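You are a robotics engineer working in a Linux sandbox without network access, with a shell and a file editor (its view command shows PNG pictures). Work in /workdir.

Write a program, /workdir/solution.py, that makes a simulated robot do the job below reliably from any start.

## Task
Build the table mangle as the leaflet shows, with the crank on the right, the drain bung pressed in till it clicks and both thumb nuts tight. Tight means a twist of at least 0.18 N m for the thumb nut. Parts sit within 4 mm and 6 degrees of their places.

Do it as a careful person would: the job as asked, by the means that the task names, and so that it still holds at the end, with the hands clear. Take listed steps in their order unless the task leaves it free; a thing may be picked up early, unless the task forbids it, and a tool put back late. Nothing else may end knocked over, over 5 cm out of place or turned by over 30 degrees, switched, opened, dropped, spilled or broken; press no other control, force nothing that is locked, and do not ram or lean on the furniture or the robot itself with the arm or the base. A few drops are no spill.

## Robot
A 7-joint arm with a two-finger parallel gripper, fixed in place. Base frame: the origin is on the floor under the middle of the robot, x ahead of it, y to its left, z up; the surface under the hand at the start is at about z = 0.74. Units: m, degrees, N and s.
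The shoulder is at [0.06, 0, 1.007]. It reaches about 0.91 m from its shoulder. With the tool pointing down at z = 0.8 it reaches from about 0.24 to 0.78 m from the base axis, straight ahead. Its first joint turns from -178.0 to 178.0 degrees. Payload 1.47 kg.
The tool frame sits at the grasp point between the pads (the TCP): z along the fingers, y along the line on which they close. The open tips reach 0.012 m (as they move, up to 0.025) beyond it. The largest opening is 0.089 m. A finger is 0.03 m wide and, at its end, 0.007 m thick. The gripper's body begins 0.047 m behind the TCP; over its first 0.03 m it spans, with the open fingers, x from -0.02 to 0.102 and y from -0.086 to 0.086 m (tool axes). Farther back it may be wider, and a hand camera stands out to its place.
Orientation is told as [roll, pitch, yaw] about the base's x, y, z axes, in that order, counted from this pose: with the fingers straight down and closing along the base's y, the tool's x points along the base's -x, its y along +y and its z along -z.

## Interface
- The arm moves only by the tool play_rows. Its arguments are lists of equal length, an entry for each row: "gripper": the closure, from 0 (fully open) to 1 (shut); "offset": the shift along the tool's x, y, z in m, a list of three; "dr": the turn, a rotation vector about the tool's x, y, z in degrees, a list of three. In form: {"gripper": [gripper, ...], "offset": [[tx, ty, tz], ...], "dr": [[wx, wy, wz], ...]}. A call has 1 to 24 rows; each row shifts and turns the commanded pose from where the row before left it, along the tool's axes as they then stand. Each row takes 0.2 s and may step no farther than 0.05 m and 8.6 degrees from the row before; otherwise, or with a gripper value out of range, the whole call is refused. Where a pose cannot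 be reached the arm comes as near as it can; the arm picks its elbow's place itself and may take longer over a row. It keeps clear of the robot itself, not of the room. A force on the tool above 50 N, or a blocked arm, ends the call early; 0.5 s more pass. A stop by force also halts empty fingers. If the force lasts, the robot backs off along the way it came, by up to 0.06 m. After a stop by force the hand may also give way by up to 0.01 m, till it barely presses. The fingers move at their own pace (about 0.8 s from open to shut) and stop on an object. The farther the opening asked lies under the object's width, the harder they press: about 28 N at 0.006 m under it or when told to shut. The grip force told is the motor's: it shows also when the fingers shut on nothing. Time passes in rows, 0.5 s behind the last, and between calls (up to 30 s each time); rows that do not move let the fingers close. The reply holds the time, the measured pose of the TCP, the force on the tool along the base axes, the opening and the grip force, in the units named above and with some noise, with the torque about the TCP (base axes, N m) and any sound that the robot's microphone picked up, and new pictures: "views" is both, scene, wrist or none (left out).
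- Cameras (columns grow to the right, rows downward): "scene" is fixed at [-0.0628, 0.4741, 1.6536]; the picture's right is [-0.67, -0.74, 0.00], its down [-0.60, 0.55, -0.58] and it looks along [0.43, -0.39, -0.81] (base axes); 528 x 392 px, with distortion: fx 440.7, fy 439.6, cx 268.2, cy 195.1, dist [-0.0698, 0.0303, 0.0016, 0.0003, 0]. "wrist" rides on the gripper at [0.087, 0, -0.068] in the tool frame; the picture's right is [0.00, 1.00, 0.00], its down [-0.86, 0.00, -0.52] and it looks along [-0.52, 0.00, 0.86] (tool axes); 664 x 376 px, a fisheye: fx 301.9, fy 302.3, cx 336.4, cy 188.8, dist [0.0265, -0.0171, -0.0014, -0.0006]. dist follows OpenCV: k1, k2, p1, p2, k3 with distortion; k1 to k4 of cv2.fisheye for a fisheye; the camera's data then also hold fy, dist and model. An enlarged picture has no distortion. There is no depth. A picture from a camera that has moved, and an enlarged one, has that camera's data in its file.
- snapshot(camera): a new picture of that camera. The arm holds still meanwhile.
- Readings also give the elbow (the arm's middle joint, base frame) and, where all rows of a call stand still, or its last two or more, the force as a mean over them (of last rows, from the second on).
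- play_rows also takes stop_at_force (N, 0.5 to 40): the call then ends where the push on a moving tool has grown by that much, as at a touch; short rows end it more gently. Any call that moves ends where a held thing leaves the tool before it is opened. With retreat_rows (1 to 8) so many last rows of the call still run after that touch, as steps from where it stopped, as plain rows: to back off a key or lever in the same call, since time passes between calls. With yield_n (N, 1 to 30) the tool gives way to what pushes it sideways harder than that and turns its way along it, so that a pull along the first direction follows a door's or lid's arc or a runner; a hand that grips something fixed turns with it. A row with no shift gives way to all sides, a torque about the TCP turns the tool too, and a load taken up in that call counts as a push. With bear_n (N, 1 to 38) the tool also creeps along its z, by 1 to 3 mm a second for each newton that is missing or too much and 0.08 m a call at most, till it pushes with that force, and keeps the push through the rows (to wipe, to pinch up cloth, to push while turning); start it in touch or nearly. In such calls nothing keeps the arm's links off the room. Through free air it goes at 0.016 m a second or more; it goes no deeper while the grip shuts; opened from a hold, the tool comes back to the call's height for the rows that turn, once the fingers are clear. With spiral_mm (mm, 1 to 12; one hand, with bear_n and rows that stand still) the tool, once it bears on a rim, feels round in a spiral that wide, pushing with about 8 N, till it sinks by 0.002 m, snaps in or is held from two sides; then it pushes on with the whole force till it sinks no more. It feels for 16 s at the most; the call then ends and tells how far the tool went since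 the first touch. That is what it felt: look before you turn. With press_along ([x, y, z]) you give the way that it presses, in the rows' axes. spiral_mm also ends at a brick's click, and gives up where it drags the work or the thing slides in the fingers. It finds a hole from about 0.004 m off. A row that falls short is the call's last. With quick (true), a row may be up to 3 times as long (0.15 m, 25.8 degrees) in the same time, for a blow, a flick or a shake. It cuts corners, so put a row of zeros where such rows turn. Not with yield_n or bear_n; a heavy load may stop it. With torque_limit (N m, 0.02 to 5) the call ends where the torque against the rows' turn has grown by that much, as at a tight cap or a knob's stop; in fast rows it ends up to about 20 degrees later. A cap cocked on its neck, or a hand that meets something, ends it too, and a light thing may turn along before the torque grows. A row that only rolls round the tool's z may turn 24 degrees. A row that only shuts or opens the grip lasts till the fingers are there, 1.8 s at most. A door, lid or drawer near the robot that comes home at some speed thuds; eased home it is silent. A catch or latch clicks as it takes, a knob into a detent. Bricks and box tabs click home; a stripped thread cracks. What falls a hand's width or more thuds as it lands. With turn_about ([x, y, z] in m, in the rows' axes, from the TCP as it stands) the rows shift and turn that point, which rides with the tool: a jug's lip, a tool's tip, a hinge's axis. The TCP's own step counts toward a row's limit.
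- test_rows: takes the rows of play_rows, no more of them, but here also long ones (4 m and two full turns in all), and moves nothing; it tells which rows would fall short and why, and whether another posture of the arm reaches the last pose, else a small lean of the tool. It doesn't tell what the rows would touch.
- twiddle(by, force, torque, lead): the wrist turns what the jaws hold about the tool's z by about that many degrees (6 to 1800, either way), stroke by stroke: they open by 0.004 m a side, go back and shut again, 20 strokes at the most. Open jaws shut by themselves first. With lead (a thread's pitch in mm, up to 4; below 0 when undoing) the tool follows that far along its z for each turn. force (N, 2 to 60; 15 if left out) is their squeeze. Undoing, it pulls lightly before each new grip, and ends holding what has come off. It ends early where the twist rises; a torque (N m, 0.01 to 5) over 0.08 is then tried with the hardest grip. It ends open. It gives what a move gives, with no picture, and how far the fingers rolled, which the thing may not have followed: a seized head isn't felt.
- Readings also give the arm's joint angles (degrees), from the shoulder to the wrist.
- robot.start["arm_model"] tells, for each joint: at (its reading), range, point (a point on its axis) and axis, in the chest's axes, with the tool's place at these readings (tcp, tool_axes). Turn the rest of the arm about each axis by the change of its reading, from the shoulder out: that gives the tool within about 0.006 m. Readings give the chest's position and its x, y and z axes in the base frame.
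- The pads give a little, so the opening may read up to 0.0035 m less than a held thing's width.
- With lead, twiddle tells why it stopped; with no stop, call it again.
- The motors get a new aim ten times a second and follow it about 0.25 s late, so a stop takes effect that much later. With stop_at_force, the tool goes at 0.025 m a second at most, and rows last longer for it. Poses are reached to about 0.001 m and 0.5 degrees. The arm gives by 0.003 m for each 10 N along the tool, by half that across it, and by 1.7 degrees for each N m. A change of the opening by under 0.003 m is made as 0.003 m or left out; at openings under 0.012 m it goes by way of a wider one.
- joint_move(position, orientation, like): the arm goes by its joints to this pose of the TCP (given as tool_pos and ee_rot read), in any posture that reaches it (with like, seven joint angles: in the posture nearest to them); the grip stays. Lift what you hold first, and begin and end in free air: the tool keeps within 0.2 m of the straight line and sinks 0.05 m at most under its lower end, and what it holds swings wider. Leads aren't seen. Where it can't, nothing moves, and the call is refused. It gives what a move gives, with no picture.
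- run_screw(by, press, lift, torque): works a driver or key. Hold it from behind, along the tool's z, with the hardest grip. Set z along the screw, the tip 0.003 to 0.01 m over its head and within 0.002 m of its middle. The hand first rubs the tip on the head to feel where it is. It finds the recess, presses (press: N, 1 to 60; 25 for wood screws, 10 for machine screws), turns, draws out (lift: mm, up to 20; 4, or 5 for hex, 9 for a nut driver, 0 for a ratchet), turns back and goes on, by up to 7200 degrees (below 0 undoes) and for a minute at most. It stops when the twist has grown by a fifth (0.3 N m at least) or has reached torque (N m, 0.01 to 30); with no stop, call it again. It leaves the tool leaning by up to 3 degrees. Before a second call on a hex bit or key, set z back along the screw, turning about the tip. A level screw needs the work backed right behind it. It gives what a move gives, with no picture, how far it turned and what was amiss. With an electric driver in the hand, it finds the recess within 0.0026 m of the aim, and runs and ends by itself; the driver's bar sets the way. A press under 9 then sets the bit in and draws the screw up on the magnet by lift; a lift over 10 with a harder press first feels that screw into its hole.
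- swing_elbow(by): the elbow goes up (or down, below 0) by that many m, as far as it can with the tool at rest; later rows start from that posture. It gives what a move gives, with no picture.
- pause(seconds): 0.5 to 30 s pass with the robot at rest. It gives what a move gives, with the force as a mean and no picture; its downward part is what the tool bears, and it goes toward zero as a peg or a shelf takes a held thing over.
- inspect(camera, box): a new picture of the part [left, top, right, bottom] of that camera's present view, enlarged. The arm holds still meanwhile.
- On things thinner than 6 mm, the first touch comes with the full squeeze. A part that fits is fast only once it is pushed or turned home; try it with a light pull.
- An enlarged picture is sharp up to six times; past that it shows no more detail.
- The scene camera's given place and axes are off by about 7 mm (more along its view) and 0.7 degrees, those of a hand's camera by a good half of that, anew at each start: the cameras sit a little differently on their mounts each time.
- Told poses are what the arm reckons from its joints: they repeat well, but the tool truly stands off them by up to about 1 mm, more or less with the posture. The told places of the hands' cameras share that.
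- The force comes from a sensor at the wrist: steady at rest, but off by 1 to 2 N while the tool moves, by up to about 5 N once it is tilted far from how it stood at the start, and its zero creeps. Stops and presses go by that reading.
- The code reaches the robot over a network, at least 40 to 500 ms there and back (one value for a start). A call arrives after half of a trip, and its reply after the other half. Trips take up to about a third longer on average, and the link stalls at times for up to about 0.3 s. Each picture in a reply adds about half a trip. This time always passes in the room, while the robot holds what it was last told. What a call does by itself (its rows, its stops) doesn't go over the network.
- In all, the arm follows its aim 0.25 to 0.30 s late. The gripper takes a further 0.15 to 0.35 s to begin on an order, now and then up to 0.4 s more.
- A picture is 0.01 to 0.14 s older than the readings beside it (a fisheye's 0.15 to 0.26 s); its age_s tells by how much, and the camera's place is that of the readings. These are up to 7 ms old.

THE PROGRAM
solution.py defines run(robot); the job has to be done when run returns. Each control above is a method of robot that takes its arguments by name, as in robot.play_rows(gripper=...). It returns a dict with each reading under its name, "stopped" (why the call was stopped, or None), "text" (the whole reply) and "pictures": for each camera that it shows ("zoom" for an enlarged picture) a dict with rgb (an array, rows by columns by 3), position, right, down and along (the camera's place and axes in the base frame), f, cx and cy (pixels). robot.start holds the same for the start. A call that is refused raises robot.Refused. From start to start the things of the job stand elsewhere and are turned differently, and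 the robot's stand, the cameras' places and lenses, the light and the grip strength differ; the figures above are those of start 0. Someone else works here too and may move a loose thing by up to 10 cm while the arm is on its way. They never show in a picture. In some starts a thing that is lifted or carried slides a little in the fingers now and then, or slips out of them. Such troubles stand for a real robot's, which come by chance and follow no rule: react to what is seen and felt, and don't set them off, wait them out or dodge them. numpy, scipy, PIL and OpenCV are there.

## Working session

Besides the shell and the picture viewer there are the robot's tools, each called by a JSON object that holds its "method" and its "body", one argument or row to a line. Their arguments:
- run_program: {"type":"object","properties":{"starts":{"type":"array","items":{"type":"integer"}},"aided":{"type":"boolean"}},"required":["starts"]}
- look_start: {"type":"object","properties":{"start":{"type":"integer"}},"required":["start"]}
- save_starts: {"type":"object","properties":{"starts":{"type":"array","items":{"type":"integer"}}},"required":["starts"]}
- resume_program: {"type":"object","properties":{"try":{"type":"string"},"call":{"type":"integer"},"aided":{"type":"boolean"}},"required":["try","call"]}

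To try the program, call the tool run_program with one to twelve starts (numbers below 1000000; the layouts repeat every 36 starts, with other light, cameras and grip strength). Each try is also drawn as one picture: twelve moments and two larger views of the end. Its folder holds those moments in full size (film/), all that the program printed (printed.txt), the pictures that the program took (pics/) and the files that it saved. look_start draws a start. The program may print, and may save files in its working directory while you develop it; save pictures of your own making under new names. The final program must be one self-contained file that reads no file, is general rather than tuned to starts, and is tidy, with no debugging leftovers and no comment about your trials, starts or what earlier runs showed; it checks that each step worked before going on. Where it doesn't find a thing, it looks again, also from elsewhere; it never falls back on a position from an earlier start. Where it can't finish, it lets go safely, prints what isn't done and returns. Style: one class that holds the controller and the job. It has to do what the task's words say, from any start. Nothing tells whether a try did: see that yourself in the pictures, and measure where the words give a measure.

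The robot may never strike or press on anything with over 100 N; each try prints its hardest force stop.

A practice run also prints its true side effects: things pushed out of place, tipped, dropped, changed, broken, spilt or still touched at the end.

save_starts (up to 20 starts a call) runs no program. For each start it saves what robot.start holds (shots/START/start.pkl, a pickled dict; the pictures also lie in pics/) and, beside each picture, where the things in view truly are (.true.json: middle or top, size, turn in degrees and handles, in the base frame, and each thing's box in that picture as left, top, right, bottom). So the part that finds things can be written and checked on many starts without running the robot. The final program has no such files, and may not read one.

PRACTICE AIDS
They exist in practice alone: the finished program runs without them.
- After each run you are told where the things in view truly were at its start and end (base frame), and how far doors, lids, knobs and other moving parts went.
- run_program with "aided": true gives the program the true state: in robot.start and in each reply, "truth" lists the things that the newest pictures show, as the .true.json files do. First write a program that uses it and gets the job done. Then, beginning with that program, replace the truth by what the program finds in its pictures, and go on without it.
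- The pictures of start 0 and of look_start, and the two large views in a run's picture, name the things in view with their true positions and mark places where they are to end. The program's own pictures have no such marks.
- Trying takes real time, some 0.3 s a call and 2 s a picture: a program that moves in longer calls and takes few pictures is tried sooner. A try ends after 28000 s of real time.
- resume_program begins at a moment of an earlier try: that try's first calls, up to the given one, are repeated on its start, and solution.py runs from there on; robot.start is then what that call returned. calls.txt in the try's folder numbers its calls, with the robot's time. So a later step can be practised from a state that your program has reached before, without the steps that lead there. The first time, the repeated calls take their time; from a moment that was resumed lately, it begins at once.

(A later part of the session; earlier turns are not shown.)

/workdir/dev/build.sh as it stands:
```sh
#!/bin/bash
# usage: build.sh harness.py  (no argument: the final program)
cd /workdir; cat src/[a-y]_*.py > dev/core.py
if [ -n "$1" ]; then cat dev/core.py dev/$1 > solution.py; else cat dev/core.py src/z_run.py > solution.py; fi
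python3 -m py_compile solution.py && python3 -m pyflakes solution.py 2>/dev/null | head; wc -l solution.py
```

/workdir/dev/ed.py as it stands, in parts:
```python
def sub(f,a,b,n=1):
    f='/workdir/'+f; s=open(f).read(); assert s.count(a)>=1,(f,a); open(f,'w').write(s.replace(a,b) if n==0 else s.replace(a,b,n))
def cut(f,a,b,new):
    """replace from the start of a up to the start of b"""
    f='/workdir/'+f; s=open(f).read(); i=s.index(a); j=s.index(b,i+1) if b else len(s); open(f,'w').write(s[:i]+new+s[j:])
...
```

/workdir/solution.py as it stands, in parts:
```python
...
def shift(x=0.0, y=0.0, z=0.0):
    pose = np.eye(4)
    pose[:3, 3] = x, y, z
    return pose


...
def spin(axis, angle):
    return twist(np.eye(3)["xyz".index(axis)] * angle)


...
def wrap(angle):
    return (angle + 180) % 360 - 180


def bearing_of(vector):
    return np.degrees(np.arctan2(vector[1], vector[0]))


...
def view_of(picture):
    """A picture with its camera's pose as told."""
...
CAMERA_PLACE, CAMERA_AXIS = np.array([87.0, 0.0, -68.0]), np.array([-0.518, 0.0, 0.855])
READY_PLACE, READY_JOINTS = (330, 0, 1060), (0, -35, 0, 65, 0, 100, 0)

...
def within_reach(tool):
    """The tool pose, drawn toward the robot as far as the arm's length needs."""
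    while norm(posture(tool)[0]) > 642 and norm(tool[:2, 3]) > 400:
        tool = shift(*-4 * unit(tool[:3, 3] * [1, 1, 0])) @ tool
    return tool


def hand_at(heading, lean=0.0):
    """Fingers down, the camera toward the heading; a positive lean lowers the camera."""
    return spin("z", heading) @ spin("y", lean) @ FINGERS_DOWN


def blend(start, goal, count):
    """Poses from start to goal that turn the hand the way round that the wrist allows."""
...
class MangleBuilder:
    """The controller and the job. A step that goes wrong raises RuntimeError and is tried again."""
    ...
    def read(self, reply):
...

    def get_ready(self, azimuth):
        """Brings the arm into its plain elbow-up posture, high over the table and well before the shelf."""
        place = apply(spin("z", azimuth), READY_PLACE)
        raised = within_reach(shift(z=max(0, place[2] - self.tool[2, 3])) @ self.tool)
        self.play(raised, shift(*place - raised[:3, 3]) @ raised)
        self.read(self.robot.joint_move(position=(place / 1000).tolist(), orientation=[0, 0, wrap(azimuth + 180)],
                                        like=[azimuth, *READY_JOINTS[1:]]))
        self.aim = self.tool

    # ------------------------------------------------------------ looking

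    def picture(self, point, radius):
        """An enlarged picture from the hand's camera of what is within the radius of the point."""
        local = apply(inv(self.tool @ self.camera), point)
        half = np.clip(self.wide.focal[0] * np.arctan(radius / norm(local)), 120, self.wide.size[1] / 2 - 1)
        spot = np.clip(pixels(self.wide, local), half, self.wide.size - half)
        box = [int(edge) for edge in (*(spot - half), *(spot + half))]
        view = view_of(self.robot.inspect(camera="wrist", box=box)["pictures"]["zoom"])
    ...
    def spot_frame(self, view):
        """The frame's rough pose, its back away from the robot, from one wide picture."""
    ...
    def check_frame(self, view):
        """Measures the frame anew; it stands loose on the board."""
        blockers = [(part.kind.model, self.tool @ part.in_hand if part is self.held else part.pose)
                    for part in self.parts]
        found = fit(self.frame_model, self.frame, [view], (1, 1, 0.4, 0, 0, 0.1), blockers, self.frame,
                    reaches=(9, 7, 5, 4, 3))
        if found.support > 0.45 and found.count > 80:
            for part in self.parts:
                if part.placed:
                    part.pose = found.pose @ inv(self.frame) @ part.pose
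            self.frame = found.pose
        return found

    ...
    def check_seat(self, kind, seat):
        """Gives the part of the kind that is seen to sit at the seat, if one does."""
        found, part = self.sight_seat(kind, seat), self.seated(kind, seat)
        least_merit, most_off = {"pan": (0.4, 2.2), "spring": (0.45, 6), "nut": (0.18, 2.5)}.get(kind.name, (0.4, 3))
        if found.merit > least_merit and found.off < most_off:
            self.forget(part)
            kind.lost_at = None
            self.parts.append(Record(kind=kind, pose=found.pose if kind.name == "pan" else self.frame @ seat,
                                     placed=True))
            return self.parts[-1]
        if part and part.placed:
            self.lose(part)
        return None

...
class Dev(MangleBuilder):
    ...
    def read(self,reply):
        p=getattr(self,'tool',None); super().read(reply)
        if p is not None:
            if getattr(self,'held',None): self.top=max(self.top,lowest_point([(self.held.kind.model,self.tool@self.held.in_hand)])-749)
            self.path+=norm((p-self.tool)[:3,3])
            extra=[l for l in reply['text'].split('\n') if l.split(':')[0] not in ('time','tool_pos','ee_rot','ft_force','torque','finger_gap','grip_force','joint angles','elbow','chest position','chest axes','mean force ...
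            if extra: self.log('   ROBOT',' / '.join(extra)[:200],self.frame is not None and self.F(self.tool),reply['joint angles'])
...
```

```bash
cd /workdir; cat src/c_vision.py; cat dev/show.py dev/ed.py dev/sum.sh dev/resume.sh
```

```text
# ---------------------------------------------------------------- pictures

def view_of(picture):
    """A picture with its camera's pose as told."""
    u, _, w = np.linalg.svd(np.array([picture["right"], picture["down"], picture["along"]]).T)
    pose = shift(*np.array(picture["position"]) * 1000)
    pose[:3, :3] = u @ w
    rgb = np.asarray(picture["rgb"], np.float32)
    return Record(pose=pose, lens=picture.get("model"), dist=picture.get("dist"),
                  focal=np.array([picture["f"], picture.get("fy", picture["f"])]),
                  centre=np.array([picture["cx"], picture["cy"]]), size=np.array(rgb.shape[1::-1]),
                  tone=cv2.GaussianBlur(np.log(rgb + 25), (0, 0), 0.8), fingers=[], edges=None, paint=None)


def pixels(view, points):
    """Where points, given in the camera's axes, show in its picture."""
    x, y, z = np.moveaxis(points, -1, 0)
    if view.lens == "fisheye":
        radius = np.hypot(x, y) + 1e-9
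        angle = np.arctan2(radius, z)
        scale = angle * np.polyval([*view.dist[::-1], 1], angle ** 2) / radius
    else:
        scale = 1 / np.maximum(z, 1)
        if view.lens == "radial":
            k1, k2, _, _, k3 = view.dist
            scale = scale * np.polyval([k3, k2, k1, 1], np.minimum((x * x + y * y) * scale ** 2, 1.5))
    return np.stack([x * scale, y * scale], -1) * view.focal + view.centre


def project(view, points):
    return pixels(view, apply(inv(view.pose), points))


def in_picture(view, spots, border=0):
    return ((spots > border) & (spots < view.size - 1 - border)).all(-1)


def sample(image, spots):
    spots = spots.astype(np.float32)
    return cv2.remap(image, spots[..., 0], spots[..., 1], cv2.INTER_LINEAR)


def unhidden(view, points, blockers):
    """Which of the points (base frame) are in the picture with nothing known before them."""
    clear = in_picture(view, project(view, points), 4)
    eye = view.pose[:3, 3]
    rays = unit(points - eye)
    for model, pose in [*blockers, *view.fingers]:
        middle = apply(pose, model.middle) - eye
        near = clear & ((rays @ middle) ** 2 > middle @ middle - model.radius ** 2)
        if near.any():
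            back = inv(pose)
            clear[near] = ~hidden_by(model, apply(back, eye), apply(back, points[near]))
    return clear


def outline(view, model, pose, blockers, most):
    """The edge points that the view shows (base frame), their outward normals in the picture,
    and which of them lie on the model's rim."""
    eye = apply(inv(pose), view.pose[:3, 3])
    ray = eye - model.points
    left, right = (ray * model.left).sum(1) > 0, (ray * model.right).sum(1) > 0
    index = np.flatnonzero(np.where(model.sharp, left | right, left ^ right))
    index = index[in_picture(view, project(view, apply(pose, model.points[index])), 4)]
    index = index[::1 + len(index) // (2 * most)]
    index = index[~hidden_by(model, eye, model.points[index])]
    index = index[unhidden(view, apply(pose, model.points[index]), blockers)]
    points = apply(pose, model.points[index])
    along, outward = (project(view, points + 0.1 * way[index] @ pose[:3, :3].T) - project(view, points)
                      for way in (model.tangents, model.left + model.right))
    normals = unit(along[:, ::-1] * [1, -1])
    normals[(normals * outward).sum(1) < 0] *= -1
    return points, normals, (left ^ right)[index]


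def pyramid(field):
    """The field blurred by 1, 2, 4, 8 and 16 pixels; each level is half the size of the one before."""
    levels = [cv2.GaussianBlur(field.astype(np.float32), (0, 0), 1)]
    while len(levels) < 5:
        levels.append(cv2.GaussianBlur(cv2.pyrDown(levels[-1]), (0, 0), 0.75))
    return levels


def edges_at(view, spots, level):
    """Edge strength and direction (as a doubled angle) at the spots, blurred to a level of the pyramid."""
    if view.edges is None:
        dy, dx = np.gradient(view.tone, axis=(0, 1))
        field = np.dstack([(dx * dx - dy * dy).sum(2), 2 * (dx * dy).sum(2)])
        view.edges = pyramid(field / ((dx * dx + dy * dy).sum(2)[..., None] + 0.035 ** 2))
    return sample(view.edges[level], spots / 2 ** level) * max(1, 2 ** level / 2.5)


def busyness(view, points):
    """How thick the edges lie where the points show; a spring's coils give well over a half."""
    return np.median(norm(edges_at(view, project(view, points)[None], 0)[0], axis=1))


def nearest_edges(view, spots, normals, reach):
    """The offset along each normal to the likeliest edge within reach; NaN where there is none."""
    steps = np.arange(-reach - 1, reach + 2)
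    line = spots[:, None] + steps[:, None] * normals[:, None]
    along = normals[:, None, ::-1] * [1, -1]
    tone = sum(sample(view.tone, line + k * along) for k in (-1.5, 0, 1.5)) / 3
    slope = norm(tone[:, 2:] - tone[:, :-2], axis=2)
    before, here, after = slope[:, :-2], slope[:, 1:-1], slope[:, 2:]
    peaks = (here >= after) & (here > before) & (here > 0.05)
    merit = peaks * np.minimum(here, 0.3 + 0.1 * here) * np.exp(-0.5 * (steps[2:-2] / (0.6 * reach)) ** 2)
    best = np.arange(len(spots)), merit.argmax(1)
    bend = np.minimum(before[best] - 2 * here[best] + after[best], -1e-9)
    offset = steps[2:-2][best[1]] + 0.5 * (before[best] - after[best]) / bend
    return np.where(peaks.any(1), offset, np.nan)


def nudged(pose, pivot, change):
    """The pose shifted along and turned about the pivot's axes."""
    return pivot @ shift(*change[:3]) @ twist(change[3:]) @ inv(pivot) @ pose


def pixel_rates(view, points, normals, pivot):
    """How fast edge points move along their normals with each of the six changes about the pivot."""
    axes = pivot[:3, :3].T
    motions = [*np.broadcast_to(axes[:, None], (3, *points.shape)),
               *np.radians(np.cross(axes[:, None], points - pivot[:3, 3]))]
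    moved = project(view, points + 0.01 * np.array(motions)) - project(view, points)
    return (moved * normals).sum(2).T / 0.01


def pivot_of(model, pose, axes):
    """The axes, moved to the model's middle unless they have a place of their own."""
    return axes if axes[:3, 3].any() else shift(*apply(pose, model.middle)) @ axes


def search(model, pose, views, spread, blockers=(), axes=np.eye(4), paint=None, rounds=5):
    """The pose near the given one that the views' edges (and paint) support best, and its score."""
    chance = np.random.default_rng(0)
    spread = np.array(spread, float)
    score = 0.0
    for _ in range(rounds):
        pivot = pivot_of(model, pose, axes)
        changes = chance.uniform(-1, 1, (240, 6)) * spread
        changes[0] = 0
        turns = Rotation.from_rotvec(changes[:, 3:], degrees=True).as_matrix().transpose(0, 2, 1)
        total, count = np.zeros(len(changes)), 0
        for view in views:
            points, normals, rim = outline(view, model, pose, blockers, 120)
            if len(points) < 12:
                continue
            spots = pixels(view, apply(inv(view.pose) @ pivot,
                                       apply(inv(pivot), points) @ turns + changes[:, None, :3]))
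            wander = np.sqrt(((spots - spots[0]) ** 2).sum(2).mean())
            level = int(np.clip(np.round(np.log2(wander / 4 + 0.1)), 0, 4))
            doubled = np.c_[normals[:, 0] ** 2 - normals[:, 1] ** 2, 2 * normals[:, 0] * normals[:, 1]]
            total += (edges_at(view, spots, level) * doubled).sum((1, 2))
            if paint:
                step = (1 + 2 ** level) * normals * rim[:, None]
                inside, outside = (paint_at(view, paint, spots + s * step, level) for s in SIDES)
                total += (inside - 0.7 * outside).sum(1)
            count += len(points)
        if not count:
            return pose, 0.0
        pose, score = nudged(pose, pivot, changes[total.argmax()]), total.max() / count
        spread *= 0.55
    return pose, score


def fit(model, pose, views, doubt, blockers=(), axes=np.eye(4), reaches=(5, 4, 3, 3), mount_doubt=None):
    """Draws the model's edges onto the views' edges by weighted least squares.

    doubt is how far off each of the six changes may be. With mount_doubt the cameras' common
    mounting error is fitted too and the views are put right. Gives the pose, the share of edge
    points that then lie on an edge (support), and that share among those that fix x or y (firm).
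    """
    doubt = np.r_[doubt, np.zeros(6) if mount_doubt is None else mount_doubt]
    moved = np.zeros(12)
    for reach in reaches:
        pivot = pivot_of(model, pose, axes)
        rates, offsets = [np.zeros((0, 12))], [np.zeros(0)]
        for view in views:
            points, normals, _ = outline(view, model, pose, blockers, 700)
            if len(points):
                offsets.append(nearest_edges(view, project(view, points), normals, reach))
                rates.append(np.c_[pixel_rates(view, points, normals, pivot),
                                   -pixel_rates(view, points, normals, view.pose)] * doubt)
        rates, offsets, step = np.vstack(rates), np.concatenate(offsets), np.zeros(12)
        found = np.isfinite(offsets)
        if found.sum() < 12:
            return Record(pose=pose, support=0.0, firm=0.0, count=len(offsets))
        for _ in range(5):
            misfit = (offsets - rates @ step)[found]
            weighted = rates[found].T * min(1, 60 / found.sum()) / (1 + (misfit / max(0.7, reach / 4)) ** 2)
            step = np.linalg.solve(weighted @ rates[found] + np.eye(12), weighted @ offsets[found] - moved)
        moved += step
        pose = nudged(pose, pivot, step[:6] * doubt[:6])
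        for view in views if mount_doubt is not None else ():
            view.pose = nudged(view.pose, view.pose, step[6:] * doubt[6:])
    near = max(1.3, 0.45 * min(view.focal[0] / norm(view.pose[:3, 3] - pivot[:3, 3]) for view in views))
    hits, bearing = abs(offsets - rates @ step) < near, rates[:, :2] ** 2 + 1e-9
    return Record(pose=pose, support=hits.mean(), firm=(hits @ bearing / bearing.sum(0)).min(), count=len(hits))


# Ranges of red over green, green over blue and brightness (logarithms), told from the board's wood.
PAINTS = {"red": ((0.2, 3), (-0.6, -0.08), (-3, 1)),
          "gold": ((-0.1, 0.5), (0.22, 2), (-3, 1)),
          "black": ((-0.2, 0.1), (-0.4, -0.06), (-3, -0.7)),
          "wire": ((-0.14, 0.06), (-0.35, -0.07), (-3, 1)),
          "steel": ((-0.16, -0.03), (-0.35, -0.15), (-0.7, 1)),
          "slate": ((-0.28, -0.13), (-0.4, -0.21), (-1.1, -0.05)),
          "cream": ((-0.11, 0), (-0.18, -0.05), (-0.3, 1)),
          "copper": ((0.12, 0.42), (-0.1, 0.22), (-1.3, -0.2)),
          "blue": ((-0.8, 0.1), (-1.2, -0.33), (-2, 0.3))}
PAINT_SOFTNESS = (0.05, 0.06, 0.25)
WOOD = (0.1, 0.23)


def wood_among(colours):
    """The colour of the board: the commonest of the bright, mildly warm ones."""
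    woody = colours[(abs(colours[:, :2] - WOOD) < (0.12, 0.13)).all(1) & (colours[:, 2] > 4.5)]
    if len(woody) < 0.04 * len(colours):
        return np.array([*WOOD, 5.25])
    return np.median(woody[woody[:, 2] >= np.percentile(woody[:, 2], 35)], axis=0)


def paint_at(view, paint, spots, level=0):
    """How much the spots look like the given paint, from 0 to 1, blurred to a level of the pyramid."""
    if view.paint != paint:
        red, green, blue = cv2.split(view.tone)
        colours, field = (red - green, green - blue, green), np.ones_like(red)
        wood = wood_among(np.column_stack([colour[::4, ::4].ravel() for colour in colours]))
        for colour, (low, high), softness in zip(colours, (PAINTS[paint] + wood[:, None]).tolist(), PAINT_SOFTNESS):
            field = np.minimum(field, 0.5 + np.minimum(colour - low, high - colour) / softness)
        view.paint, view.painted = paint, pyramid(np.maximum(field, 0))
    return sample(view.painted[level], spots / 2 ** level)


def paint_spots(views, kind, rest, grid, blockers, count):
    """The score, place and turn of the spots on a level grid where a part's outline best fits its paint."""
    seen, painted = np.full(grid.shape[:2], 0.3), np.zeros(grid.shape[:2])
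    for view in views:
        clear = unhidden(view, grid.reshape(-1, 3), blockers).reshape(seen.shape)
        seen += clear
        painted += clear * paint_at(view, kind.paint, project(view, grid))
    cell = norm(grid[0, 1, :2] - grid[0, 0, :2])
    half = abs(rest[:2, :3]) @ kind.size / 2 + 2
    steps = np.arange(-round(norm(half) / cell) - 4, round(norm(half) / cell) + 5) * cell
    turns = [0] if kind.small else range(0, 180, 10)
    scores = []
    for turn in turns:
        beyond = (abs(np.dstack(np.meshgrid(steps, steps)) @ spin("z", turn)[:2, :2]) - half).max(2)
        inner, ring = beyond < 0, (beyond > 3) & (beyond < 13)
        scores.append(cv2.filter2D(painted / seen, -1, inner / inner.sum() - ring / ring.sum()))
    best, spots = np.max(scores, axis=0), []
    while len(spots) < count and best.max() > 0.12:
        row, column = np.unravel_index(best.argmax(), best.shape)
        turn = turns[np.argmax([score[row, column] for score in scores])]
        spots.append((best[row, column], grid[row, column], turn))
        best[norm(grid - grid[row, column], axis=2) < 20 + half.max() / 2] = 0
    return spots
# usage: show.py RUN n1,n2,... [cols] [size] [gamma]; a number with r after it is shown raw
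exec(open('/workdir/dev/lab.py').read())
a=sys.argv;V=shots(int(a[1]) if a[1].isdigit() else a[1])
sheet([over(V[int(n.rstrip('r'))],float(a[5]) if len(a)>5 else 0.8,not n.endswith('r')) for n in a[2].split(',')],int(a[3]) if len(a)>3 else 3,int(a[4]) if len(a)>4 else 500)
def sub(f,a,b,n=1):
    f='/workdir/'+f; s=open(f).read(); assert s.count(a)>=1,(f,a); open(f,'w').write(s.replace(a,b) if n==0 else s.replace(a,b,n))
def cut(f,a,b,new):
    """replace from the start of a up to the start of b"""
    f='/workdir/'+f; s=open(f).read(); i=s.index(a); j=s.index(b,i+1) if b else len(s); open(f,'w').write(s[:i]+new+s[j:])
A,B,C,D,E,F,H='src/a_geometry.py','src/b_models.py','src/c_vision.py','src/d_arm.py','src/e_class.py','src/f_job.py','dev/h_log.py'
#!/bin/bash
# usage: sum.sh NNN : troubles of a batch
cd /workdir; for d in runs/$1*; do echo "--- $d $(tail -1 $d/log.txt)"; grep 'SAY\|SLIP\|leant\|aside\|Error\|ROBOT [^h]' $d/log.txt | grep -v "slipped out\|ROBOT stopped: the push\|ROBOT touch" | cut -c1-${2:-150} | head -${3:-14}; done
#!/bin/bash
# usage: resume.sh RUN STEP [LAST]; builds solution.py to go on from that step, prints the call
cd /workdir; dev/build.sh h_log.py; d=$(basename $(ls -d runs/$1*|head -1))
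echo "RESUME=('$d',$2); LAST=${3:-99}" >> solution.py; grep "== $2 " runs/$d/log.txt; echo $d
```

```bash
cd /workdir; python3 dev/show.py 029_start23 113,113r,122,107,109,110 3 520; cat runs/029_start23/printed.txt | tail -40 | cut -c1-200
```

```text
Stopped: a step went wrong too often. Not done: the right thumb nut, the splash guard.
```

View /tmp/a.png

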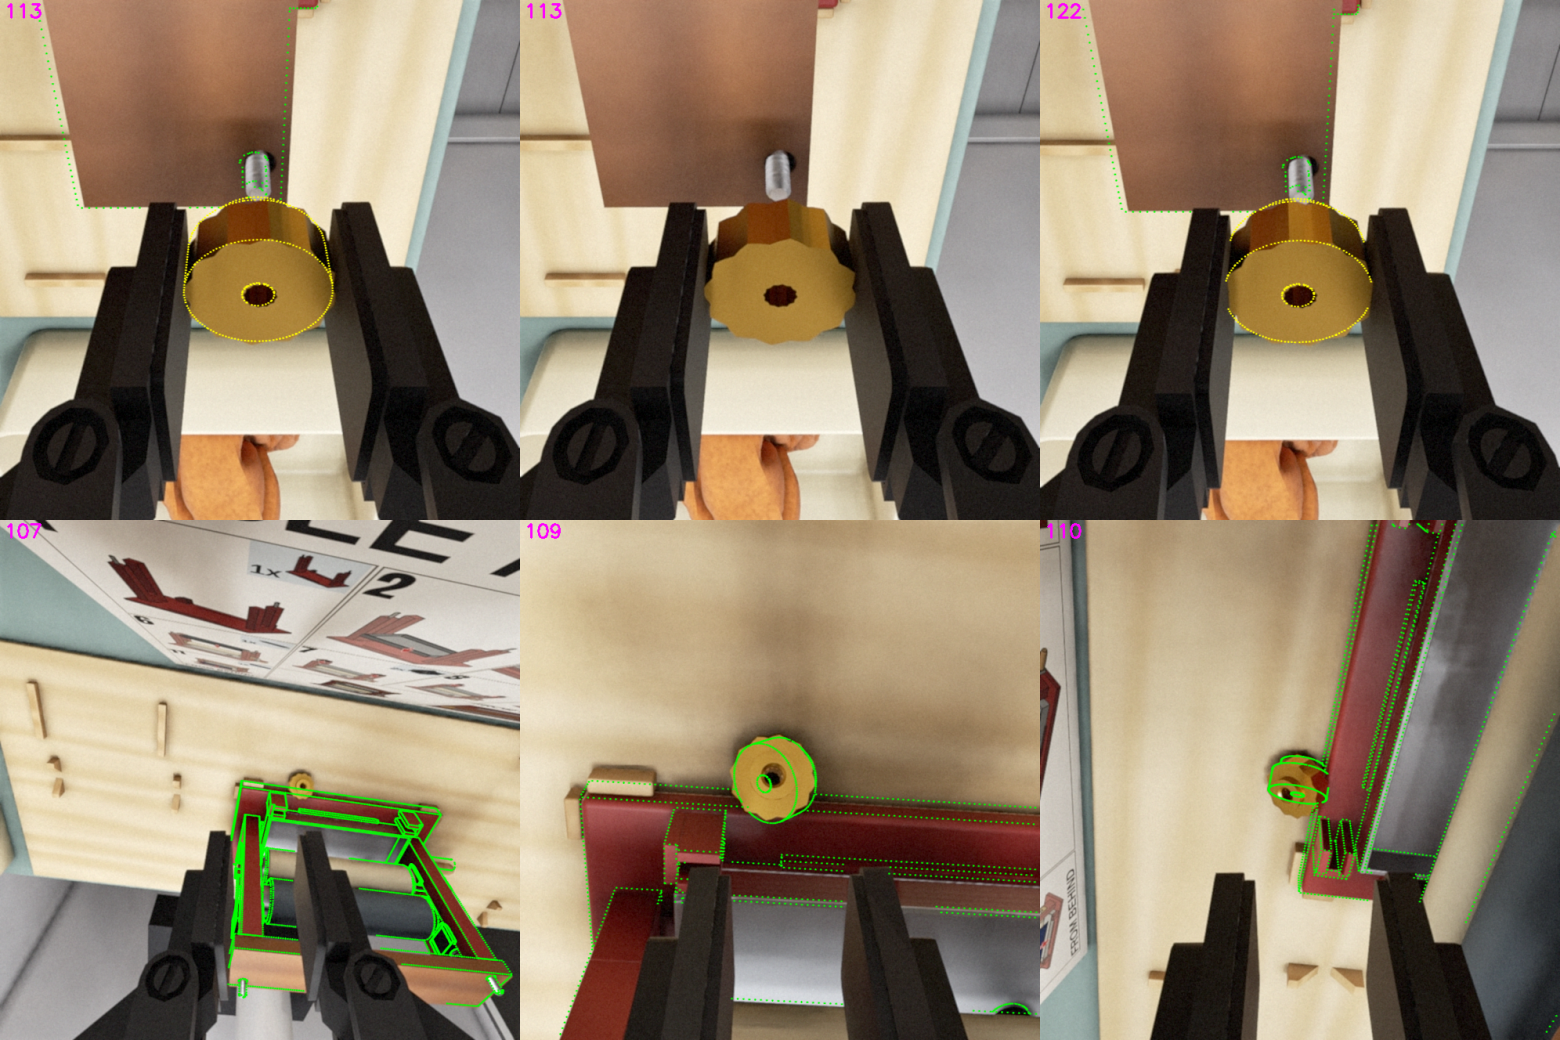

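```bash
cd /workdir; grep -h "SLIP" runs/02[0-9]*/log.txt | cut -c1-130; for d in runs/02[2-9]*; do echo $d $(grep -c picked $d/log.txt) $(grep -c SLIP $d/log.txt) $(grep -c FORCED $d/log.txt); done; cat src/a_geometry.py
```

```text
   72   SLIP pan after 2.0 s, 36 mm [-290.4 -79.3 35.0 | 0.1 0.1 0.2] call 34
  247   SLIP bearing after 3.2 s, 244 mm [133.6 43.7 225.5 | 0.3 0.1 -4.2] call 128
  715   SLIP guard after 7.3 s, 165 mm [179.7 133.3 122.4 | -4.5 3.3 60.0] call 389
  718   SLIP guard after 8.3 s, 261 mm [156.5 128.2 225.8 | -5.4 4.8 74.8] call 390
  438   SLIP block after 4.3 s, 311 mm [-50.4 106.3 74.5 | 0.1 -0.5 17.9] call 223
  746   SLIP bar after 2.8 s, 125 mm [-187.6 120.6 75.1 | 0.3 -0.6 180.0] call 372
  870   SLIP nut after 5.0 s, 448 mm [-114.8 111.6 95.0 | -0.2 -0.1 74.9] call 435
runs/022_start2 13 2 0
runs/022_start4 17 0 0
runs/023_start0 15 0 0
runs/023_start21 14 0 0
runs/023_start22 2 0 0
runs/023_start4 1 0 0
runs/024_start0
runs/025_start0 2 1 1
runs/026_start0
runs/027_start0
runs/027_start4
runs/028_start0 2 1 1
runs/029_start22 0 0 0
runs/029_start23 19 3 0
runs/029_start24 0 0 0
runs/029_start25 8 0 0
runs/029_start26 0 0 0
runs/029_start27 0 0 0
runs/029_start29 0 0 0
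runs/029_start4 15 0 0
"""Builds the table mangle in the leaflet's order.

Lengths are in mm and angles in degrees; a pose is a 4 x 4 matrix. Every part has a model
made of convex solids, which serves to find it in pictures and to keep the hand clear of it.
The frame's axes: x toward the crank, y toward the back, z up from the board.
"""
from functools import lru_cache
from itertools import product
from types import SimpleNamespace as Record

import cv2
import numpy as np
from numpy.linalg import inv, norm
from scipy.ndimage import maximum_filter1d
from scipy.spatial import ConvexHull
from scipy.spatial.transform import Rotation


# ---------------------------------------------------------------- poses and solids

def shift(x=0.0, y=0.0, z=0.0):
    pose = np.eye(4)
    pose[:3, 3] = x, y, z
    return pose


def twist(vector):
    """The turn about a rotation vector."""
    pose = np.eye(4)
    pose[:3, :3] = Rotation.from_rotvec(vector, degrees=True).as_matrix()
    return pose


def spin(axis, angle):
    return twist(np.eye(3)["xyz".index(axis)] * angle)


def turn_of(pose):
    return Rotation.from_matrix(pose[:3, :3]).as_rotvec(degrees=True)


def apply(pose, points):
    return np.asarray(points) @ pose[:3, :3].T + pose[:3, 3]


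def unit(vector):
    return vector / (norm(vector, axis=-1, keepdims=True) + 1e-12)


def wrap(angle):
    return (angle + 180) % 360 - 180


def bearing_of(vector):
    return np.degrees(np.arctan2(vector[1], vector[0]))


def angle_between(a, b):
    return np.degrees(np.arccos(np.clip(unit(a) @ unit(b), -1, 1)))


def swing(a, b):
    """The rotation vector of the shortest turn from direction a to direction b."""
    axis = np.cross(a, b)
    return angle_between(a, b) * (unit(axis) if norm(axis) > 1e-9 else np.array([1.0, 0, 0]))


UP = np.array([0.0, 0.0, 1.0])
FINGERS_DOWN = spin("x", 180)


def block(xs, ys, zs):
    return np.array(list(product(xs, ys, zs)), float)


def lathe(profile, axis="z", at=(0, 0, 0), sides=32):
    """A round solid from (place on the axis, radius) pairs."""
    angles = np.arange(sides) * 2 * np.pi / sides
    points = np.array([(r * np.cos(a), r * np.sin(a), h) for h, r in profile for a in angles])
    return np.roll(points, "xyz".index(axis) - 2, axis=1) + at


def edge_points(hull, spacing):
    """Points along a hull's edges: place, direction and the normals of the two faces."""
    face, side = np.nonzero(hull.neighbors > np.arange(len(hull.neighbors))[:, None])
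    left, right = hull.equations[face, :3], hull.equations[hull.neighbors[face, side], :3]
    start = hull.points[hull.simplices[face, (side + 1) % 3]]
    span = hull.points[hull.simplices[face, (side + 2) % 3]] - start
    length = norm(span, axis=1) * ((left * right).sum(1) < 0.9999)
    ends = np.cumsum(length)
    marks = np.arange(spacing / 2, ends[-1], spacing)
    edge = np.searchsorted(ends, marks)
    along = 1 - (ends[edge] - marks) / length[edge]
    return start[edge] + along[:, None] * span[edge], unit(span[edge]), left[edge], right[edge]


def model_of(solids, spacing):
    """A body made of convex solids, with points on the edges that can show."""
    hulls = [ConvexHull(solid) for solid in solids]
    faces = [np.unique(hull.equations.round(5), axis=0) for hull in hulls]
    corners = [hull.points[hull.vertices] for hull in hulls]
    points, tangents, left, right = map(np.vstack, zip(*(edge_points(h, spacing) for h in hulls)))
    angles = (np.arange(16)[:, None] + 0.5) * np.pi / 8
    across = np.cross(tangents, left)
    ring = points[:, None] + 0.15 * (np.cos(angles) * left[:, None] + np.sin(angles) * across[:, None])
    buried = np.zeros(ring.shape[:2], bool)
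    for planes, solid in zip(faces, corners):
        near = ((points > solid.min(0) - 1) & (points < solid.max(0) + 1)).all(1)
        buried[near] |= (ring[near] @ planes[:, :3].T + planes[:, 3]).max(2) < 1e-4
    count = buried.sum(1)
    sharp = (left * right).sum(1) < 0.93
    keep = np.where(sharp, (count != 8) & (count < 15), count <= 8)
    _, sparse = np.unique(np.floor(points[keep] / 3), axis=0, return_index=True)
    low, high = np.vstack(corners).min(0), np.vstack(corners).max(0)
    return Record(faces=faces, corners=corners, points=points[keep], tangents=tangents[keep],
                  left=left[keep], right=right[keep], sharp=sharp[keep], skin=points[keep][sparse],
                  bounds=np.array([(solid.min(0), solid.max(0)) for solid in corners]),
                  middle=(low + high) / 2, half=(high - low) / 2, radius=norm(high - low) / 2)


def hidden_by(model, eye, points):
    """Which of the points the model hides from the eye (all in the model's axes)."""
    length = norm(eye - points, axis=1)
    rays = (eye - points) / length[:, None]
    middles, radii = model.bounds.mean(1) - eye, norm(np.ptp(model.bounds, axis=1), axis=1) / 2
    passing = (middles @ rays.T) ** 2 > ((middles ** 2).sum(1) - radii ** 2)[:, None]
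    hidden = np.zeros(len(points), bool)
    for index in np.flatnonzero(passing.any(1)):
        planes, near = model.faces[index], np.flatnonzero(passing[index] & ~hidden)
        rate = planes[:, :3] @ rays[near].T + 1e-9
        cross = -(planes[:, :3] @ points[near].T + planes[:, 3:] + 0.05) / rate
        enter = np.where(rate < 0, cross, 0).max(0)
        leave = np.where(rate > 0, cross, length[near]).min(0)
        hidden[near] = leave - np.maximum(enter, 0) > 0.3
    return hidden


def distance_to(model, points, limit):
    """How far the nearest of the points is from the model, up to the limit."""
    points = points[(abs(points - model.middle) < model.half + limit).all(1)] if limit > 0 else points
    for planes, (low, high) in zip(model.faces, model.bounds) if len(points) else ():
        outside = np.maximum(low - points, points - high).max(1)
        near = outside < limit
        if near.any():
            depth = (points[near] @ planes[:, :3].T + planes[:, 3]).max(1)
            limit = min(limit, np.maximum(depth, outside[near]).min())
    return limit


def lowest_point(bodies):
    return min(apply(pose, corners)[:, 2].min() for model, pose in bodies for corners in model.corners)


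def extent(model, pose, way):
    """The least and the greatest place of a model along a direction."""
    places = apply(pose, np.vstack(model.corners)) @ way
    return places.min(), places.max()


def resting(model, pose):
    """The pose shifted so that the model lies on z = 0 with its middle over the origin."""
    return shift(*-apply(pose, model.middle)[:2], -lowest_point([(model, pose)])) @ pose


def clearance(bodies, obstacles, limit):
    """The least gap between two lists of (model, pose), up to the limit."""
    for (model, pose), (other, other_pose) in product(bodies, obstacles):
        between = inv(other_pose) @ pose
        if norm(apply(between, model.middle) - other.middle) < model.radius + other.radius + limit:
            limit = distance_to(other, apply(between, model.skin), limit)
            limit = distance_to(model, apply(inv(between), other.skin), limit)
    return limit
grep: runs/024_start0/log.txt: No such file or directory
grep: runs/024_start0/log.txt: No such file or directory
grep: runs/024_start0/log.txt: No such file or directory
grep: runs/026_start0/log.txt: No such file or directory
grep: runs/026_start0/log.txt: No such file or directory
grep: runs/026_start0/log.txt: No such file or directory
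grep: runs/027_start0/log.txt: No such file or directory
grep: runs/027_start0/log.txt: No such file or directory
grep: runs/027_start0/log.txt: No such file or directory
grep: runs/027_start4/log.txt: No such file or directory
grep: runs/027_start4/log.txt: No such file or directory
grep: runs/027_start4/log.txt: No such file or directory
```

```bash
cd /workdir; cp -r src src_ctx7a; cat > /tmp/e.py <<'E'
exec(open('/workdir/dev/ed.py').read())
cut(E,"    def get_ready(","    # ------------------------------------------------------------ looking",'''    def get_ready(self, azimuth):
        """Brings the arm into its plain elbow-up posture, high over the table and well before the shelf."""
        self.play(within_reach(shift(z=max(0, READY_PLACE[2] - self.tool[2, 3])) @ self.tool))
        self.play(self.aim @ spin("z", -self.reply["joint angles"][6] / 2))
        way = [spin("z", angle) @ shift(*READY_PLACE) @ hand_at(0)
               for angle in np.linspace(bearing_of(self.tool[:3, 3]), azimuth, 4)]
        self.play(*blend(self.aim, way[0], 6), *way)
        joints = [azimuth, *READY_JOINTS[1:]]
        if abs(np.subtract(self.reply["joint angles"], joints)).max() > 15:
            self.read(self.robot.joint_move(position=(way[-1][:3, 3] / 1000).tolist(),
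                                            orientation=[0, 0, wrap(azimuth + 180)], like=joints))
        self.aim = self.tool

''')
sub(D,"(0, -35, 0, 65, 0, 100, 0)","(0, -32, 0, 130, 0, 82, 0)")
sub(E,'''{"pan": (0.4, 2.2), "spring": (0.45, 6), "nut": (0.18, 2.5)}''','''{"pan": (0.4, 2.2), "bung": (0.4, 5.5), "spring": (0.45, 6), "nut": (0.18, 2.5)}''')
sub(E,"found.support > 0.45 and found.count > 80","found.support > 0.45 and found.count > 20")
E
python3 /tmp/e.py; dev/build.sh; cat >> solution.py <<'E'

def run(robot):
    b=MangleBuilder(robot)
    print(b.reply['joint angles'])
    az=bearing_of(b.spot_frame(view_of(robot.start['pictures']['scene']))[:3,3])
    p=b.play
    def play(*a,**k):
        r=p(*a,**k); print('  ',b.reply['time'],b.reply['joint angles'],b.reply['elbow'],r); return r
    b.play=play
    for a in (az,-70,70,az):
        try: b.get_ready(a)
        except robot.Refused as e: print('REFUSED',e)
        print(round(a),b.reply['time'],b.reply['joint angles'],b.reply['tool_pos'],b.reply['stopped'])
E
```

```text
1723 solution.py
```

{"method": "run_program", "body": {
  "starts": [22,26,0,4]
}}

```text
start 22: the program ran to its end; ended at 38 s after 16 calls; force stops 0; side effects: none; picture: runs/030_start22/film.png
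truly, at the start (base frame, m): drip pan middle [0.113, 0.566, 0.759], turned -45.0 degrees; crank roller middle [0.488, 0.175, 0.771], turned 45.0 degrees; plain roller middle [0.212, 0.636, 0.776], turned 45.0 degrees; bronze bearing middle [0.497, 0.309, 0.762], turned 158.0 degrees; pressure block middle [0.571, 0.291, 0.765], turned -55.0 degrees; pressure spring middle [0.524, 0.349, 0.76], turned -127.0 degrees; bronze bearing middle [0.633, 0.332, 0.762], turned 44.0 degrees; pressure block middle [0.64, 0.173, 0.765], turned -45.0 degrees; pressure spring middle [0.549, 0.255, 0.76], turned -136.0 degrees; top bar middle [0.265, 0.697, 0.763], turned -45.0 degrees; splash guard middle [0.675, 0.336, 0.779], turned -45.0 degrees; thumb nut middle [0.662, 0.283, 0.757], turned 54.0 degrees; thumb nut middle [0.689, 0.223, 0.757], turned -45.0 degrees; drain bung middle [0.275, 0.362, 0.757], turned -121.0 degrees; mangle frame middle [0.378, 0.42, 0.846], turned -45.0 degrees; mangle board middle [0.389, 0.431, 0.751], turned -45.0 degrees
truly, at the end (base frame, m): drip pan middle [0.113, 0.566, 0.759], turned -45.0 degrees; crank roller middle [0.488, 0.175, 0.771], turned 45.0 degrees; plain roller middle [0.212, 0.636, 0.776], turned 45.0 degrees; bronze bearing middle [0.497, 0.309, 0.762], turned 158.0 degrees; pressure block middle [0.571, 0.291, 0.765], turned -55.0 degrees; pressure spring middle [0.524, 0.349, 0.76], turned -127.0 degrees; bronze bearing middle [0.633, 0.332, 0.762], turned 44.0 degrees; pressure block middle [0.64, 0.173, 0.765], turned -45.0 degrees; pressure spring middle [0.549, 0.255, 0.76], turned -136.0 degrees; top bar middle [0.265, 0.697, 0.763], turned -45.0 degrees; splash guard middle [0.675, 0.336, 0.779], turned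 -45.0 degrees; thumb nut middle [0.662, 0.283, 0.757], turned 54.0 degrees; thumb nut middle [0.689, 0.223, 0.757], turned -45.0 degrees; drain bung middle [0.275, 0.362, 0.757], turned -121.0 degrees; mangle frame middle [0.378, 0.42, 0.846], turned -45.0 degrees; mangle board middle [0.389, 0.431, 0.751], turned -45.0 degrees
[34.5, -5.7, -6.8, 105.5, -0.7, 80.1, -152.2]
   1.5 [34.5, -5.7, -6.8, 105.5, -0.7, 80.1, -152.2] [0.082, 0.0081, 1.3038] None
   4.3 [30.4, -5.5, -3.0, 105.4, -0.4, 80.2, -76.4] [0.082, 0.0099, 1.3041] None
   8.8 [30.9, -39.0, 16.2, 133.9, 10.1, 84.0, -3.1] [-0.0719, -0.062, 1.266] None
46 10.9 [46.2, -37.2, 5.6, 134.1, 3.3, 83.0, 4.7] [0.2308, 0.2355, 1.0603] None
   11.9 [46.2, -37.2, 5.6, 134.1, 3.3, 83.0, 4.6] [-0.0378, -0.0941, 1.2721] None
   12.9 [46.7, -37.2, 5.3, 134.1, 3.1, 83.0, 2.8] [-0.0359, -0.0951, 1.2718] None
   18.2 [-14.6, -51.5, -42.4, 128.9, -31.7, 93.2, 24.0] [-0.1479, 0.0172, 1.2199] None
-70 20.3 [-70.5, -32.5, -7.2, 130.9, -4.0, 81.5, -6.1] [0.113, -0.3098, 1.0603] None
   21.3 [-70.4, -32.6, -7.3, 131.0, -4.1, 81.4, -6.0] [0.015, 0.105, 1.282] None
   22.3 [-71.1, -32.6, -6.8, 131.0, -3.8, 81.4, -3.0] [0.0168, 0.1059, 1.2821] None
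   30.2 [34.7, -40.2, 32.2, 130.2, 19.9, 85.5, -11.4] [-0.083, -0.065, 1.26] None
70 32.7 [70.2, -32.4, 7.5, 130.9, 4.0, 81.4, 6.1] [0.1132, 0.3101, 1.0598] None
   33.7 [70.3, -32.5, 7.6, 130.8, 4.1, 81.6, 6.2] [0.015, -0.104, 1.282] None
   34.7 [70.9, -32.4, 7.1, 130.8, 3.8, 81.6, 3.2] [0.0169, -0.105, 1.282] None
   38.2 [58.5, -37.0, -3.3, 134.0, -1.8, 83.1, 10.4] [-0.0078, -0.1159, 1.2719] None
46 38.2 [58.5, -37.0, -3.3, 134.0, -1.8, 83.1, 10.4] [0.2307, 0.2351, 1.0604] None

start 26: the program ran to its end; ended at 39 s after 17 calls; force stops 0; side effects: none; picture: runs/030_start26/film.png
truly, at the start (base frame, m): drip pan middle [0.113, 0.566, 0.759], turned -45.0 degrees; crank roller middle [0.488, 0.175, 0.771], turned 45.0 degrees; plain roller middle [0.212, 0.636, 0.776], turned 45.0 degrees; bronze bearing middle [0.493, 0.311, 0.762], turned -30.0 degrees; pressure block middle [0.574, 0.198, 0.765], turned 86.0 degrees; pressure spring middle [0.59, 0.423, 0.76], turned -93.0 degrees; bronze bearing middle [0.541, 0.26, 0.762], turned 77.0 degrees; pressure block middle [0.631, 0.154, 0.765], turned -73.0 degrees; pressure spring middle [0.578, 0.303, 0.76], turned 166.0 degrees; top bar middle [0.265, 0.697, 0.763], turned -45.0 degrees; splash guard middle [0.675, 0.336, 0.779], turned -45.0 degrees; thumb nut middle [0.647, 0.265, 0.757], turned -45.0 degrees; thumb nut middle [0.689, 0.223, 0.757], turned -45.0 degrees; drain bung middle [0.262, 0.356, 0.757], turned -103.0 degrees
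truly, at the end (base frame, m): drip pan middle [0.113, 0.566, 0.759], turned -45.0 degrees; crank roller middle [0.488, 0.175, 0.771], turned 45.0 degrees; plain roller middle [0.212, 0.636, 0.776], turned 45.0 degrees; bronze bearing middle [0.493, 0.311, 0.762], turned -30.0 degrees; pressure block middle [0.574, 0.198, 0.765], turned 86.0 degrees; pressure spring middle [0.59, 0.423, 0.76], turned -93.0 degrees; bronze bearing middle [0.541, 0.26, 0.762], turned 77.0 degrees; pressure block middle [0.631, 0.154, 0.765], turned -73.0 degrees; pressure spring middle [0.578, 0.303, 0.76], turned 166.0 degrees; top bar middle [0.265, 0.697, 0.763], turned -45.0 degrees; splash guard middle [0.675, 0.336, 0.779], turned -45.0 degrees; thumb nut middle [0.647, 0.265, 0.757], turned -45.0 degrees; thumb nut middle [0.689, 0.223, 0.757], turned -45.0 degrees; drain bung middle [0.262, 0.356, 0.757], turned -103.0 degrees; mangle frame middle [0.378, 0.42, 0.846], turned -45.0 degrees; mangle board middle [0.389, 0.431, 0.751], turned -45.0 degrees
[76.5, -49.5, -53.7, 125.1, -37.4, 89.4, -144.7]
   1.5 [76.8, -48.3, -51.7, 121.1, -35.5, 92.6, -145.4] [0.055, -0.2012, 1.226] None
   4.2 [60.0, -35.8, -45.0, 122.5, -24.2, 84.9, -84.0] [0.022, -0.1409, 1.266] None
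   10.7 [51.5, -36.6, 5.4, 133.8, 3.0, 82.7, 5.3] [-0.0259, -0.101, 1.2729] None
50 10.7 [51.5, -36.6, 5.4, 133.8, 3.0, 82.7, 5.3] [0.2124, 0.2519, 1.0602] None
   11.6 [51.5, -36.7, 5.3, 133.8, 3.1, 82.6, 5.4] [-0.0272, -0.1009, 1.273] None
   12.5 [52.1, -36.7, 4.8, 133.9, 2.8, 82.6, 2.9] [-0.0251, -0.102, 1.273] None
   18.9 [-10.9, -53.9, -43.3, 128.4, -34.0, 95.4, 26.6] [-0.1571, 0.0049, 1.211] None
-70 20.9 [-70.4, -32.5, -7.2, 131.0, -4.2, 81.4, -5.9] [0.1134, -0.31, 1.06] None
   21.8 [-70.3, -32.6, -7.3, 131.1, -4.3, 81.3, -5.8] [0.0149, 0.105, 1.282] None
   22.7 [-70.9, -32.6, -7.0, 131.1, -4.0, 81.3, -3.6] [0.017, 0.1061, 1.2821] None
   31.4 [34.7, -40.6, 32.0, 130.1, 20.0, 85.7, -11.0] [-0.085, -0.066, 1.259] None
70 34.0 [70.4, -32.6, 7.4, 131.1, 4.1, 81.3, 5.9] [0.1129, 0.3101, 1.06] None
   34.9 [70.4, -32.6, 7.4, 131.1, 4.1, 81.3, 5.9] [0.015, -0.1048, 1.282] None
   35.7 [70.9, -32.6, 7.0, 131.1, 3.8, 81.2, 3.3] [0.0171, -0.106, 1.282] None
   38.5 [59.4, -36.2, -0.5, 133.6, -0.1, 82.7, 9.1] [-0.006, -0.113, 1.274] None
50 38.5 [59.4, -36.2, -0.5, 133.6, -0.1, 82.7, 9.1] [0.2127, 0.252, 1.0606] None

start 0: the program ran to its end; ended at 34 s after 17 calls; force stops 0; side effects: none; picture: runs/030_start0/film.png
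truly, at the start (base frame, m): drip pan middle [0.33, 0.32, 0.759], turned -90.0 degrees; crank roller middle [0.319, -0.222, 0.771], turned 0.0 degrees; plain roller middle [0.45, 0.3, 0.776], turned -7.0 degrees; bronze bearing middle [0.425, -0.15, 0.762], turned -90.0 degrees; pressure block middle [0.522, -0.268, 0.765], turned 176.0 degrees; pressure spring middle [0.516, -0.139, 0.76], turned 144.0 degrees; bronze bearing middle [0.435, -0.227, 0.762], turned 41.0 degrees; pressure block middle [0.397, -0.294, 0.765], turned 174.0 degrees; pressure spring middle [0.385, -0.229, 0.76], turned 107.0 degrees; top bar middle [0.53, 0.305, 0.763], turned -90.0 degrees; splash guard middle [0.565, -0.24, 0.779], turned -90.0 degrees; thumb nut middle [0.514, -0.201, 0.757], turned 12.0 degrees; thumb nut middle [0.495, -0.33, 0.757], turned -90.0 degrees; drain bung middle [0.3, 0.092, 0.757], turned 50.0 degrees; mangle leaflet middle [0.675, 0.03, 0.883], turned -90.0 degrees; mangle frame middle [0.414, 0.03, 0.846], turned -90.0 degrees
truly, at the end (base frame, m): drip pan middle [0.33, 0.32, 0.759], turned -90.0 degrees; crank roller middle [0.319, -0.222, 0.771], turned 0.0 degrees; plain roller middle [0.45, 0.3, 0.776], turned -7.0 degrees; bronze bearing middle [0.425, -0.15, 0.762], turned -90.0 degrees; pressure block middle [0.522, -0.268, 0.765], turned 176.0 degrees; pressure spring middle [0.516, -0.139, 0.76], turned 144.0 degrees; bronze bearing middle [0.435, -0.227, 0.762], turned 41.0 degrees; pressure block middle [0.397, -0.294, 0.765], turned 174.0 degrees; pressure spring middle [0.385, -0.229, 0.76], turned 107.0 degrees; top bar middle [0.53, 0.305, 0.763], turned -90.0 degrees; splash guard middle [0.565, -0.24, 0.779], turned -90.0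 degrees; thumb nut middle [0.514, -0.201, 0.757], turned 12.0 degrees; thumb nut middle [0.495, -0.33, 0.757], turned -90.0 degrees; drain bung middle [0.3, 0.092, 0.757], turned 50.0 degrees; mangle frame middle [0.414, 0.03, 0.846], turned -90.0 degrees; mangle board middle [0.43, 0.03, 0.751], turned -90.0 degrees
[92.7, -33.3, -69.0, 113.1, -31.2, 81.5, -147.4]
   1.6 [92.8, -32.3, -67.3, 108.7, -29.7, 85.6, -148.4] [0.1151, -0.1371, 1.265] None
   4.2 [76.5, -18.3, -60.3, 109.7, -16.2, 80.1, -85.5] [0.0891, -0.076, 1.293] None
   8.8 [39.1, -45.3, -20.9, 136.1, -14.9, 87.3, 18.7] [-0.063, -0.1241, 1.248] None
6 10.2 [5.9, -41.5, 1.0, 136.9, 0.6, 84.4, 0.6] [0.3285, 0.0339, 1.0595] None
   11.0 [6.0, -41.6, 0.9, 136.9, 0.5, 84.4, 0.6] [-0.0941, -0.0149, 1.2612] None
   11.8 [6.0, -41.6, 0.9, 136.9, 0.5, 84.4, 0.6] [-0.0941, -0.0149, 1.2612] None
   16.2 [-33.6, -40.6, -32.9, 129.6, -20.6, 86.5, 11.8] [-0.0868, 0.0631, 1.258] None
-70 17.7 [-70.6, -32.5, -7.4, 131.0, -3.9, 81.4, -6.1] [0.1125, -0.3103, 1.06] None
   18.5 [-70.4, -32.5, -7.5, 131.0, -4.0, 81.3, -6.0] [0.015, 0.105, 1.282] None
   19.3 [-71.0, -32.5, -7.1, 131.0, -3.7, 81.3, -3.3] [0.017, 0.1051, 1.282] None
   26.1 [35.0, -39.8, 32.2, 129.9, 19.9, 85.7, -11.1] [-0.082, -0.0651, 1.261] None
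70 27.6 [70.4, -32.6, 7.3, 131.0, 4.0, 81.4, 5.8] [0.1132, 0.3098, 1.0598] None
   28.4 [70.3, -32.6, 7.4, 131.1, 4.1, 81.4, 5.7] [0.015, -0.1051, 1.2819] None
   29.2 [70.8, -32.5, 7.1, 131.0, 3.9, 81.3, 3.5] [0.017, -0.1051, 1.282] None
   33.0 [36.2, -45.3, -19.4, 136.5, -13.5, 87.0, 17.4] [-0.0699, -0.117, 1.2481] None
6 34.4 [6.3, -41.5, 0.6, 136.8, 0.3, 84.4, 1.1] [0.3285, 0.0335, 1.06] None

start 4: the program ran to its end; ended at 38 s after 17 calls; force stops 0; side effects: none; picture: runs/030_start4/film.png
truly, at the start (base frame, m): drip pan middle [0.526, -0.055, 0.759], turned 47.0 degrees; crank roller middle [0.14, -0.453, 0.771], turned -45.0 degrees; plain roller middle [0.601, -0.177, 0.776], turned -45.0 degrees; bronze bearing middle [0.285, -0.48, 0.762], turned -2.0 degrees; pressure block middle [0.151, -0.547, 0.765], turned -33.0 degrees; pressure spring middle [0.355, -0.539, 0.76], turned 76.0 degrees; bronze bearing middle [0.274, -0.574, 0.762], turned 44.0 degrees; pressure block middle [0.115, -0.582, 0.765], turned 131.0 degrees; pressure spring middle [0.305, -0.598, 0.76], turned 110.0 degrees; top bar middle [0.661, -0.23, 0.763], turned -135.0 degrees; splash guard middle [0.301, -0.64, 0.779], turned -135.0 degrees; thumb nut middle [0.203, -0.583, 0.757], turned -171.0 degrees; thumb nut middle [0.187, -0.654, 0.757], turned -135.0 degrees; drain bung middle [0.396, -0.143, 0.757], turned 98.0 degrees
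truly, at the end (base frame, m): drip pan middle [0.526, -0.055, 0.759], turned 47.0 degrees; crank roller middle [0.14, -0.453, 0.771], turned -45.0 degrees; plain roller middle [0.601, -0.177, 0.776], turned -45.0 degrees; bronze bearing middle [0.285, -0.48, 0.762], turned -2.0 degrees; pressure block middle [0.151, -0.547, 0.765], turned -33.0 degrees; pressure spring middle [0.355, -0.539, 0.76], turned 76.0 degrees; bronze bearing middle [0.274, -0.574, 0.762], turned 44.0 degrees; pressure block middle [0.115, -0.582, 0.765], turned 131.0 degrees; pressure spring middle [0.305, -0.598, 0.76], turned 110.0 degrees; top bar middle [0.661, -0.23, 0.763], turned -135.0 degrees; splash guard middle [0.301, -0.64, 0.779], turned -135.0 degrees; thumb nut middle [0.203, -0.583, 0.757], turned -171.0 degrees; thumb nut middle [0.187, -0.654, 0.757], turned -135.0 degrees; drain bung middle [0.396, -0.143, 0.757], turned 98.0 degrees; mangle frame middle [0.385, -0.342, 0.846], turned -135.0 degrees; mangle board middle [0.396, -0.354, 0.751], turned -135.0 degrees
[-84.7, 6.6, -0.8, 84.5, 0.0, 88.9, 94.5]
   1.5 [-84.7, 6.6, -0.8, 84.5, 0.0, 88.9, 94.5] [0.0671, -0.0861, 1.2921] None
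   3.4 [-85.2, 6.7, -0.3, 84.5, -0.1, 89.0, 47.2] [0.0671, -0.0861, 1.2921] None
   8.5 [-66.1, -37.8, 10.3, 134.0, 6.3, 83.5, -15.2] [0.012, 0.1311, 1.2699] None
-43 10.6 [-44.4, -37.4, -5.1, 134.3, -3.1, 83.2, -4.6] [0.2401, -0.2265, 1.0598] None
   11.7 [-44.4, -37.4, -5.1, 134.1, -3.1, 83.4, -4.6] [-0.041, 0.0919, 1.271] None
   12.6 [-44.9, -37.4, -4.7, 134.1, -2.9, 83.3, -2.7] [-0.04, 0.093, 1.2719] None
   15.9 [-56.6, -34.3, -17.9, 130.9, -9.7, 82.1, -0.4] [-0.0219, 0.0952, 1.277] None
-70 17.1 [-69.7, -32.6, -7.8, 131.1, -4.4, 81.2, -5.4] [0.1136, -0.3101, 1.0596] None
   17.9 [-69.6, -32.7, -7.8, 131.0, -4.5, 81.4, -5.4] [0.0129, 0.1053, 1.2819] None
   18.9 [-70.1, -32.6, -7.5, 131.0, -4.3, 81.3, -3.3] [0.0149, 0.105, 1.282] None
   26.1 [34.7, -40.6, 32.3, 129.8, 20.3, 86.1, -11.4] [-0.0851, -0.0668, 1.2581] None
70 27.7 [70.6, -32.4, 7.3, 130.9, 4.1, 81.5, 5.9] [0.1125, 0.3098, 1.0597] None
   28.6 [70.4, -32.5, 7.3, 130.9, 4.1, 81.5, 5.8] [0.016, -0.105, 1.2819] None
   29.5 [71.0, -32.4, 6.9, 130.9, 3.9, 81.5, 3.3] [0.0171, -0.1048, 1.2819] None
   35.4 [10.3, -54.0, -37.9, 132.2, -29.8, 94.6, 26.5] [-0.144, -0.0701, 1.2131] None
-43 38.3 [-44.3, -37.7, -5.2, 134.5, -3.2, 82.9, -4.7] [0.2396, -0.2269, 1.0598] None
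```

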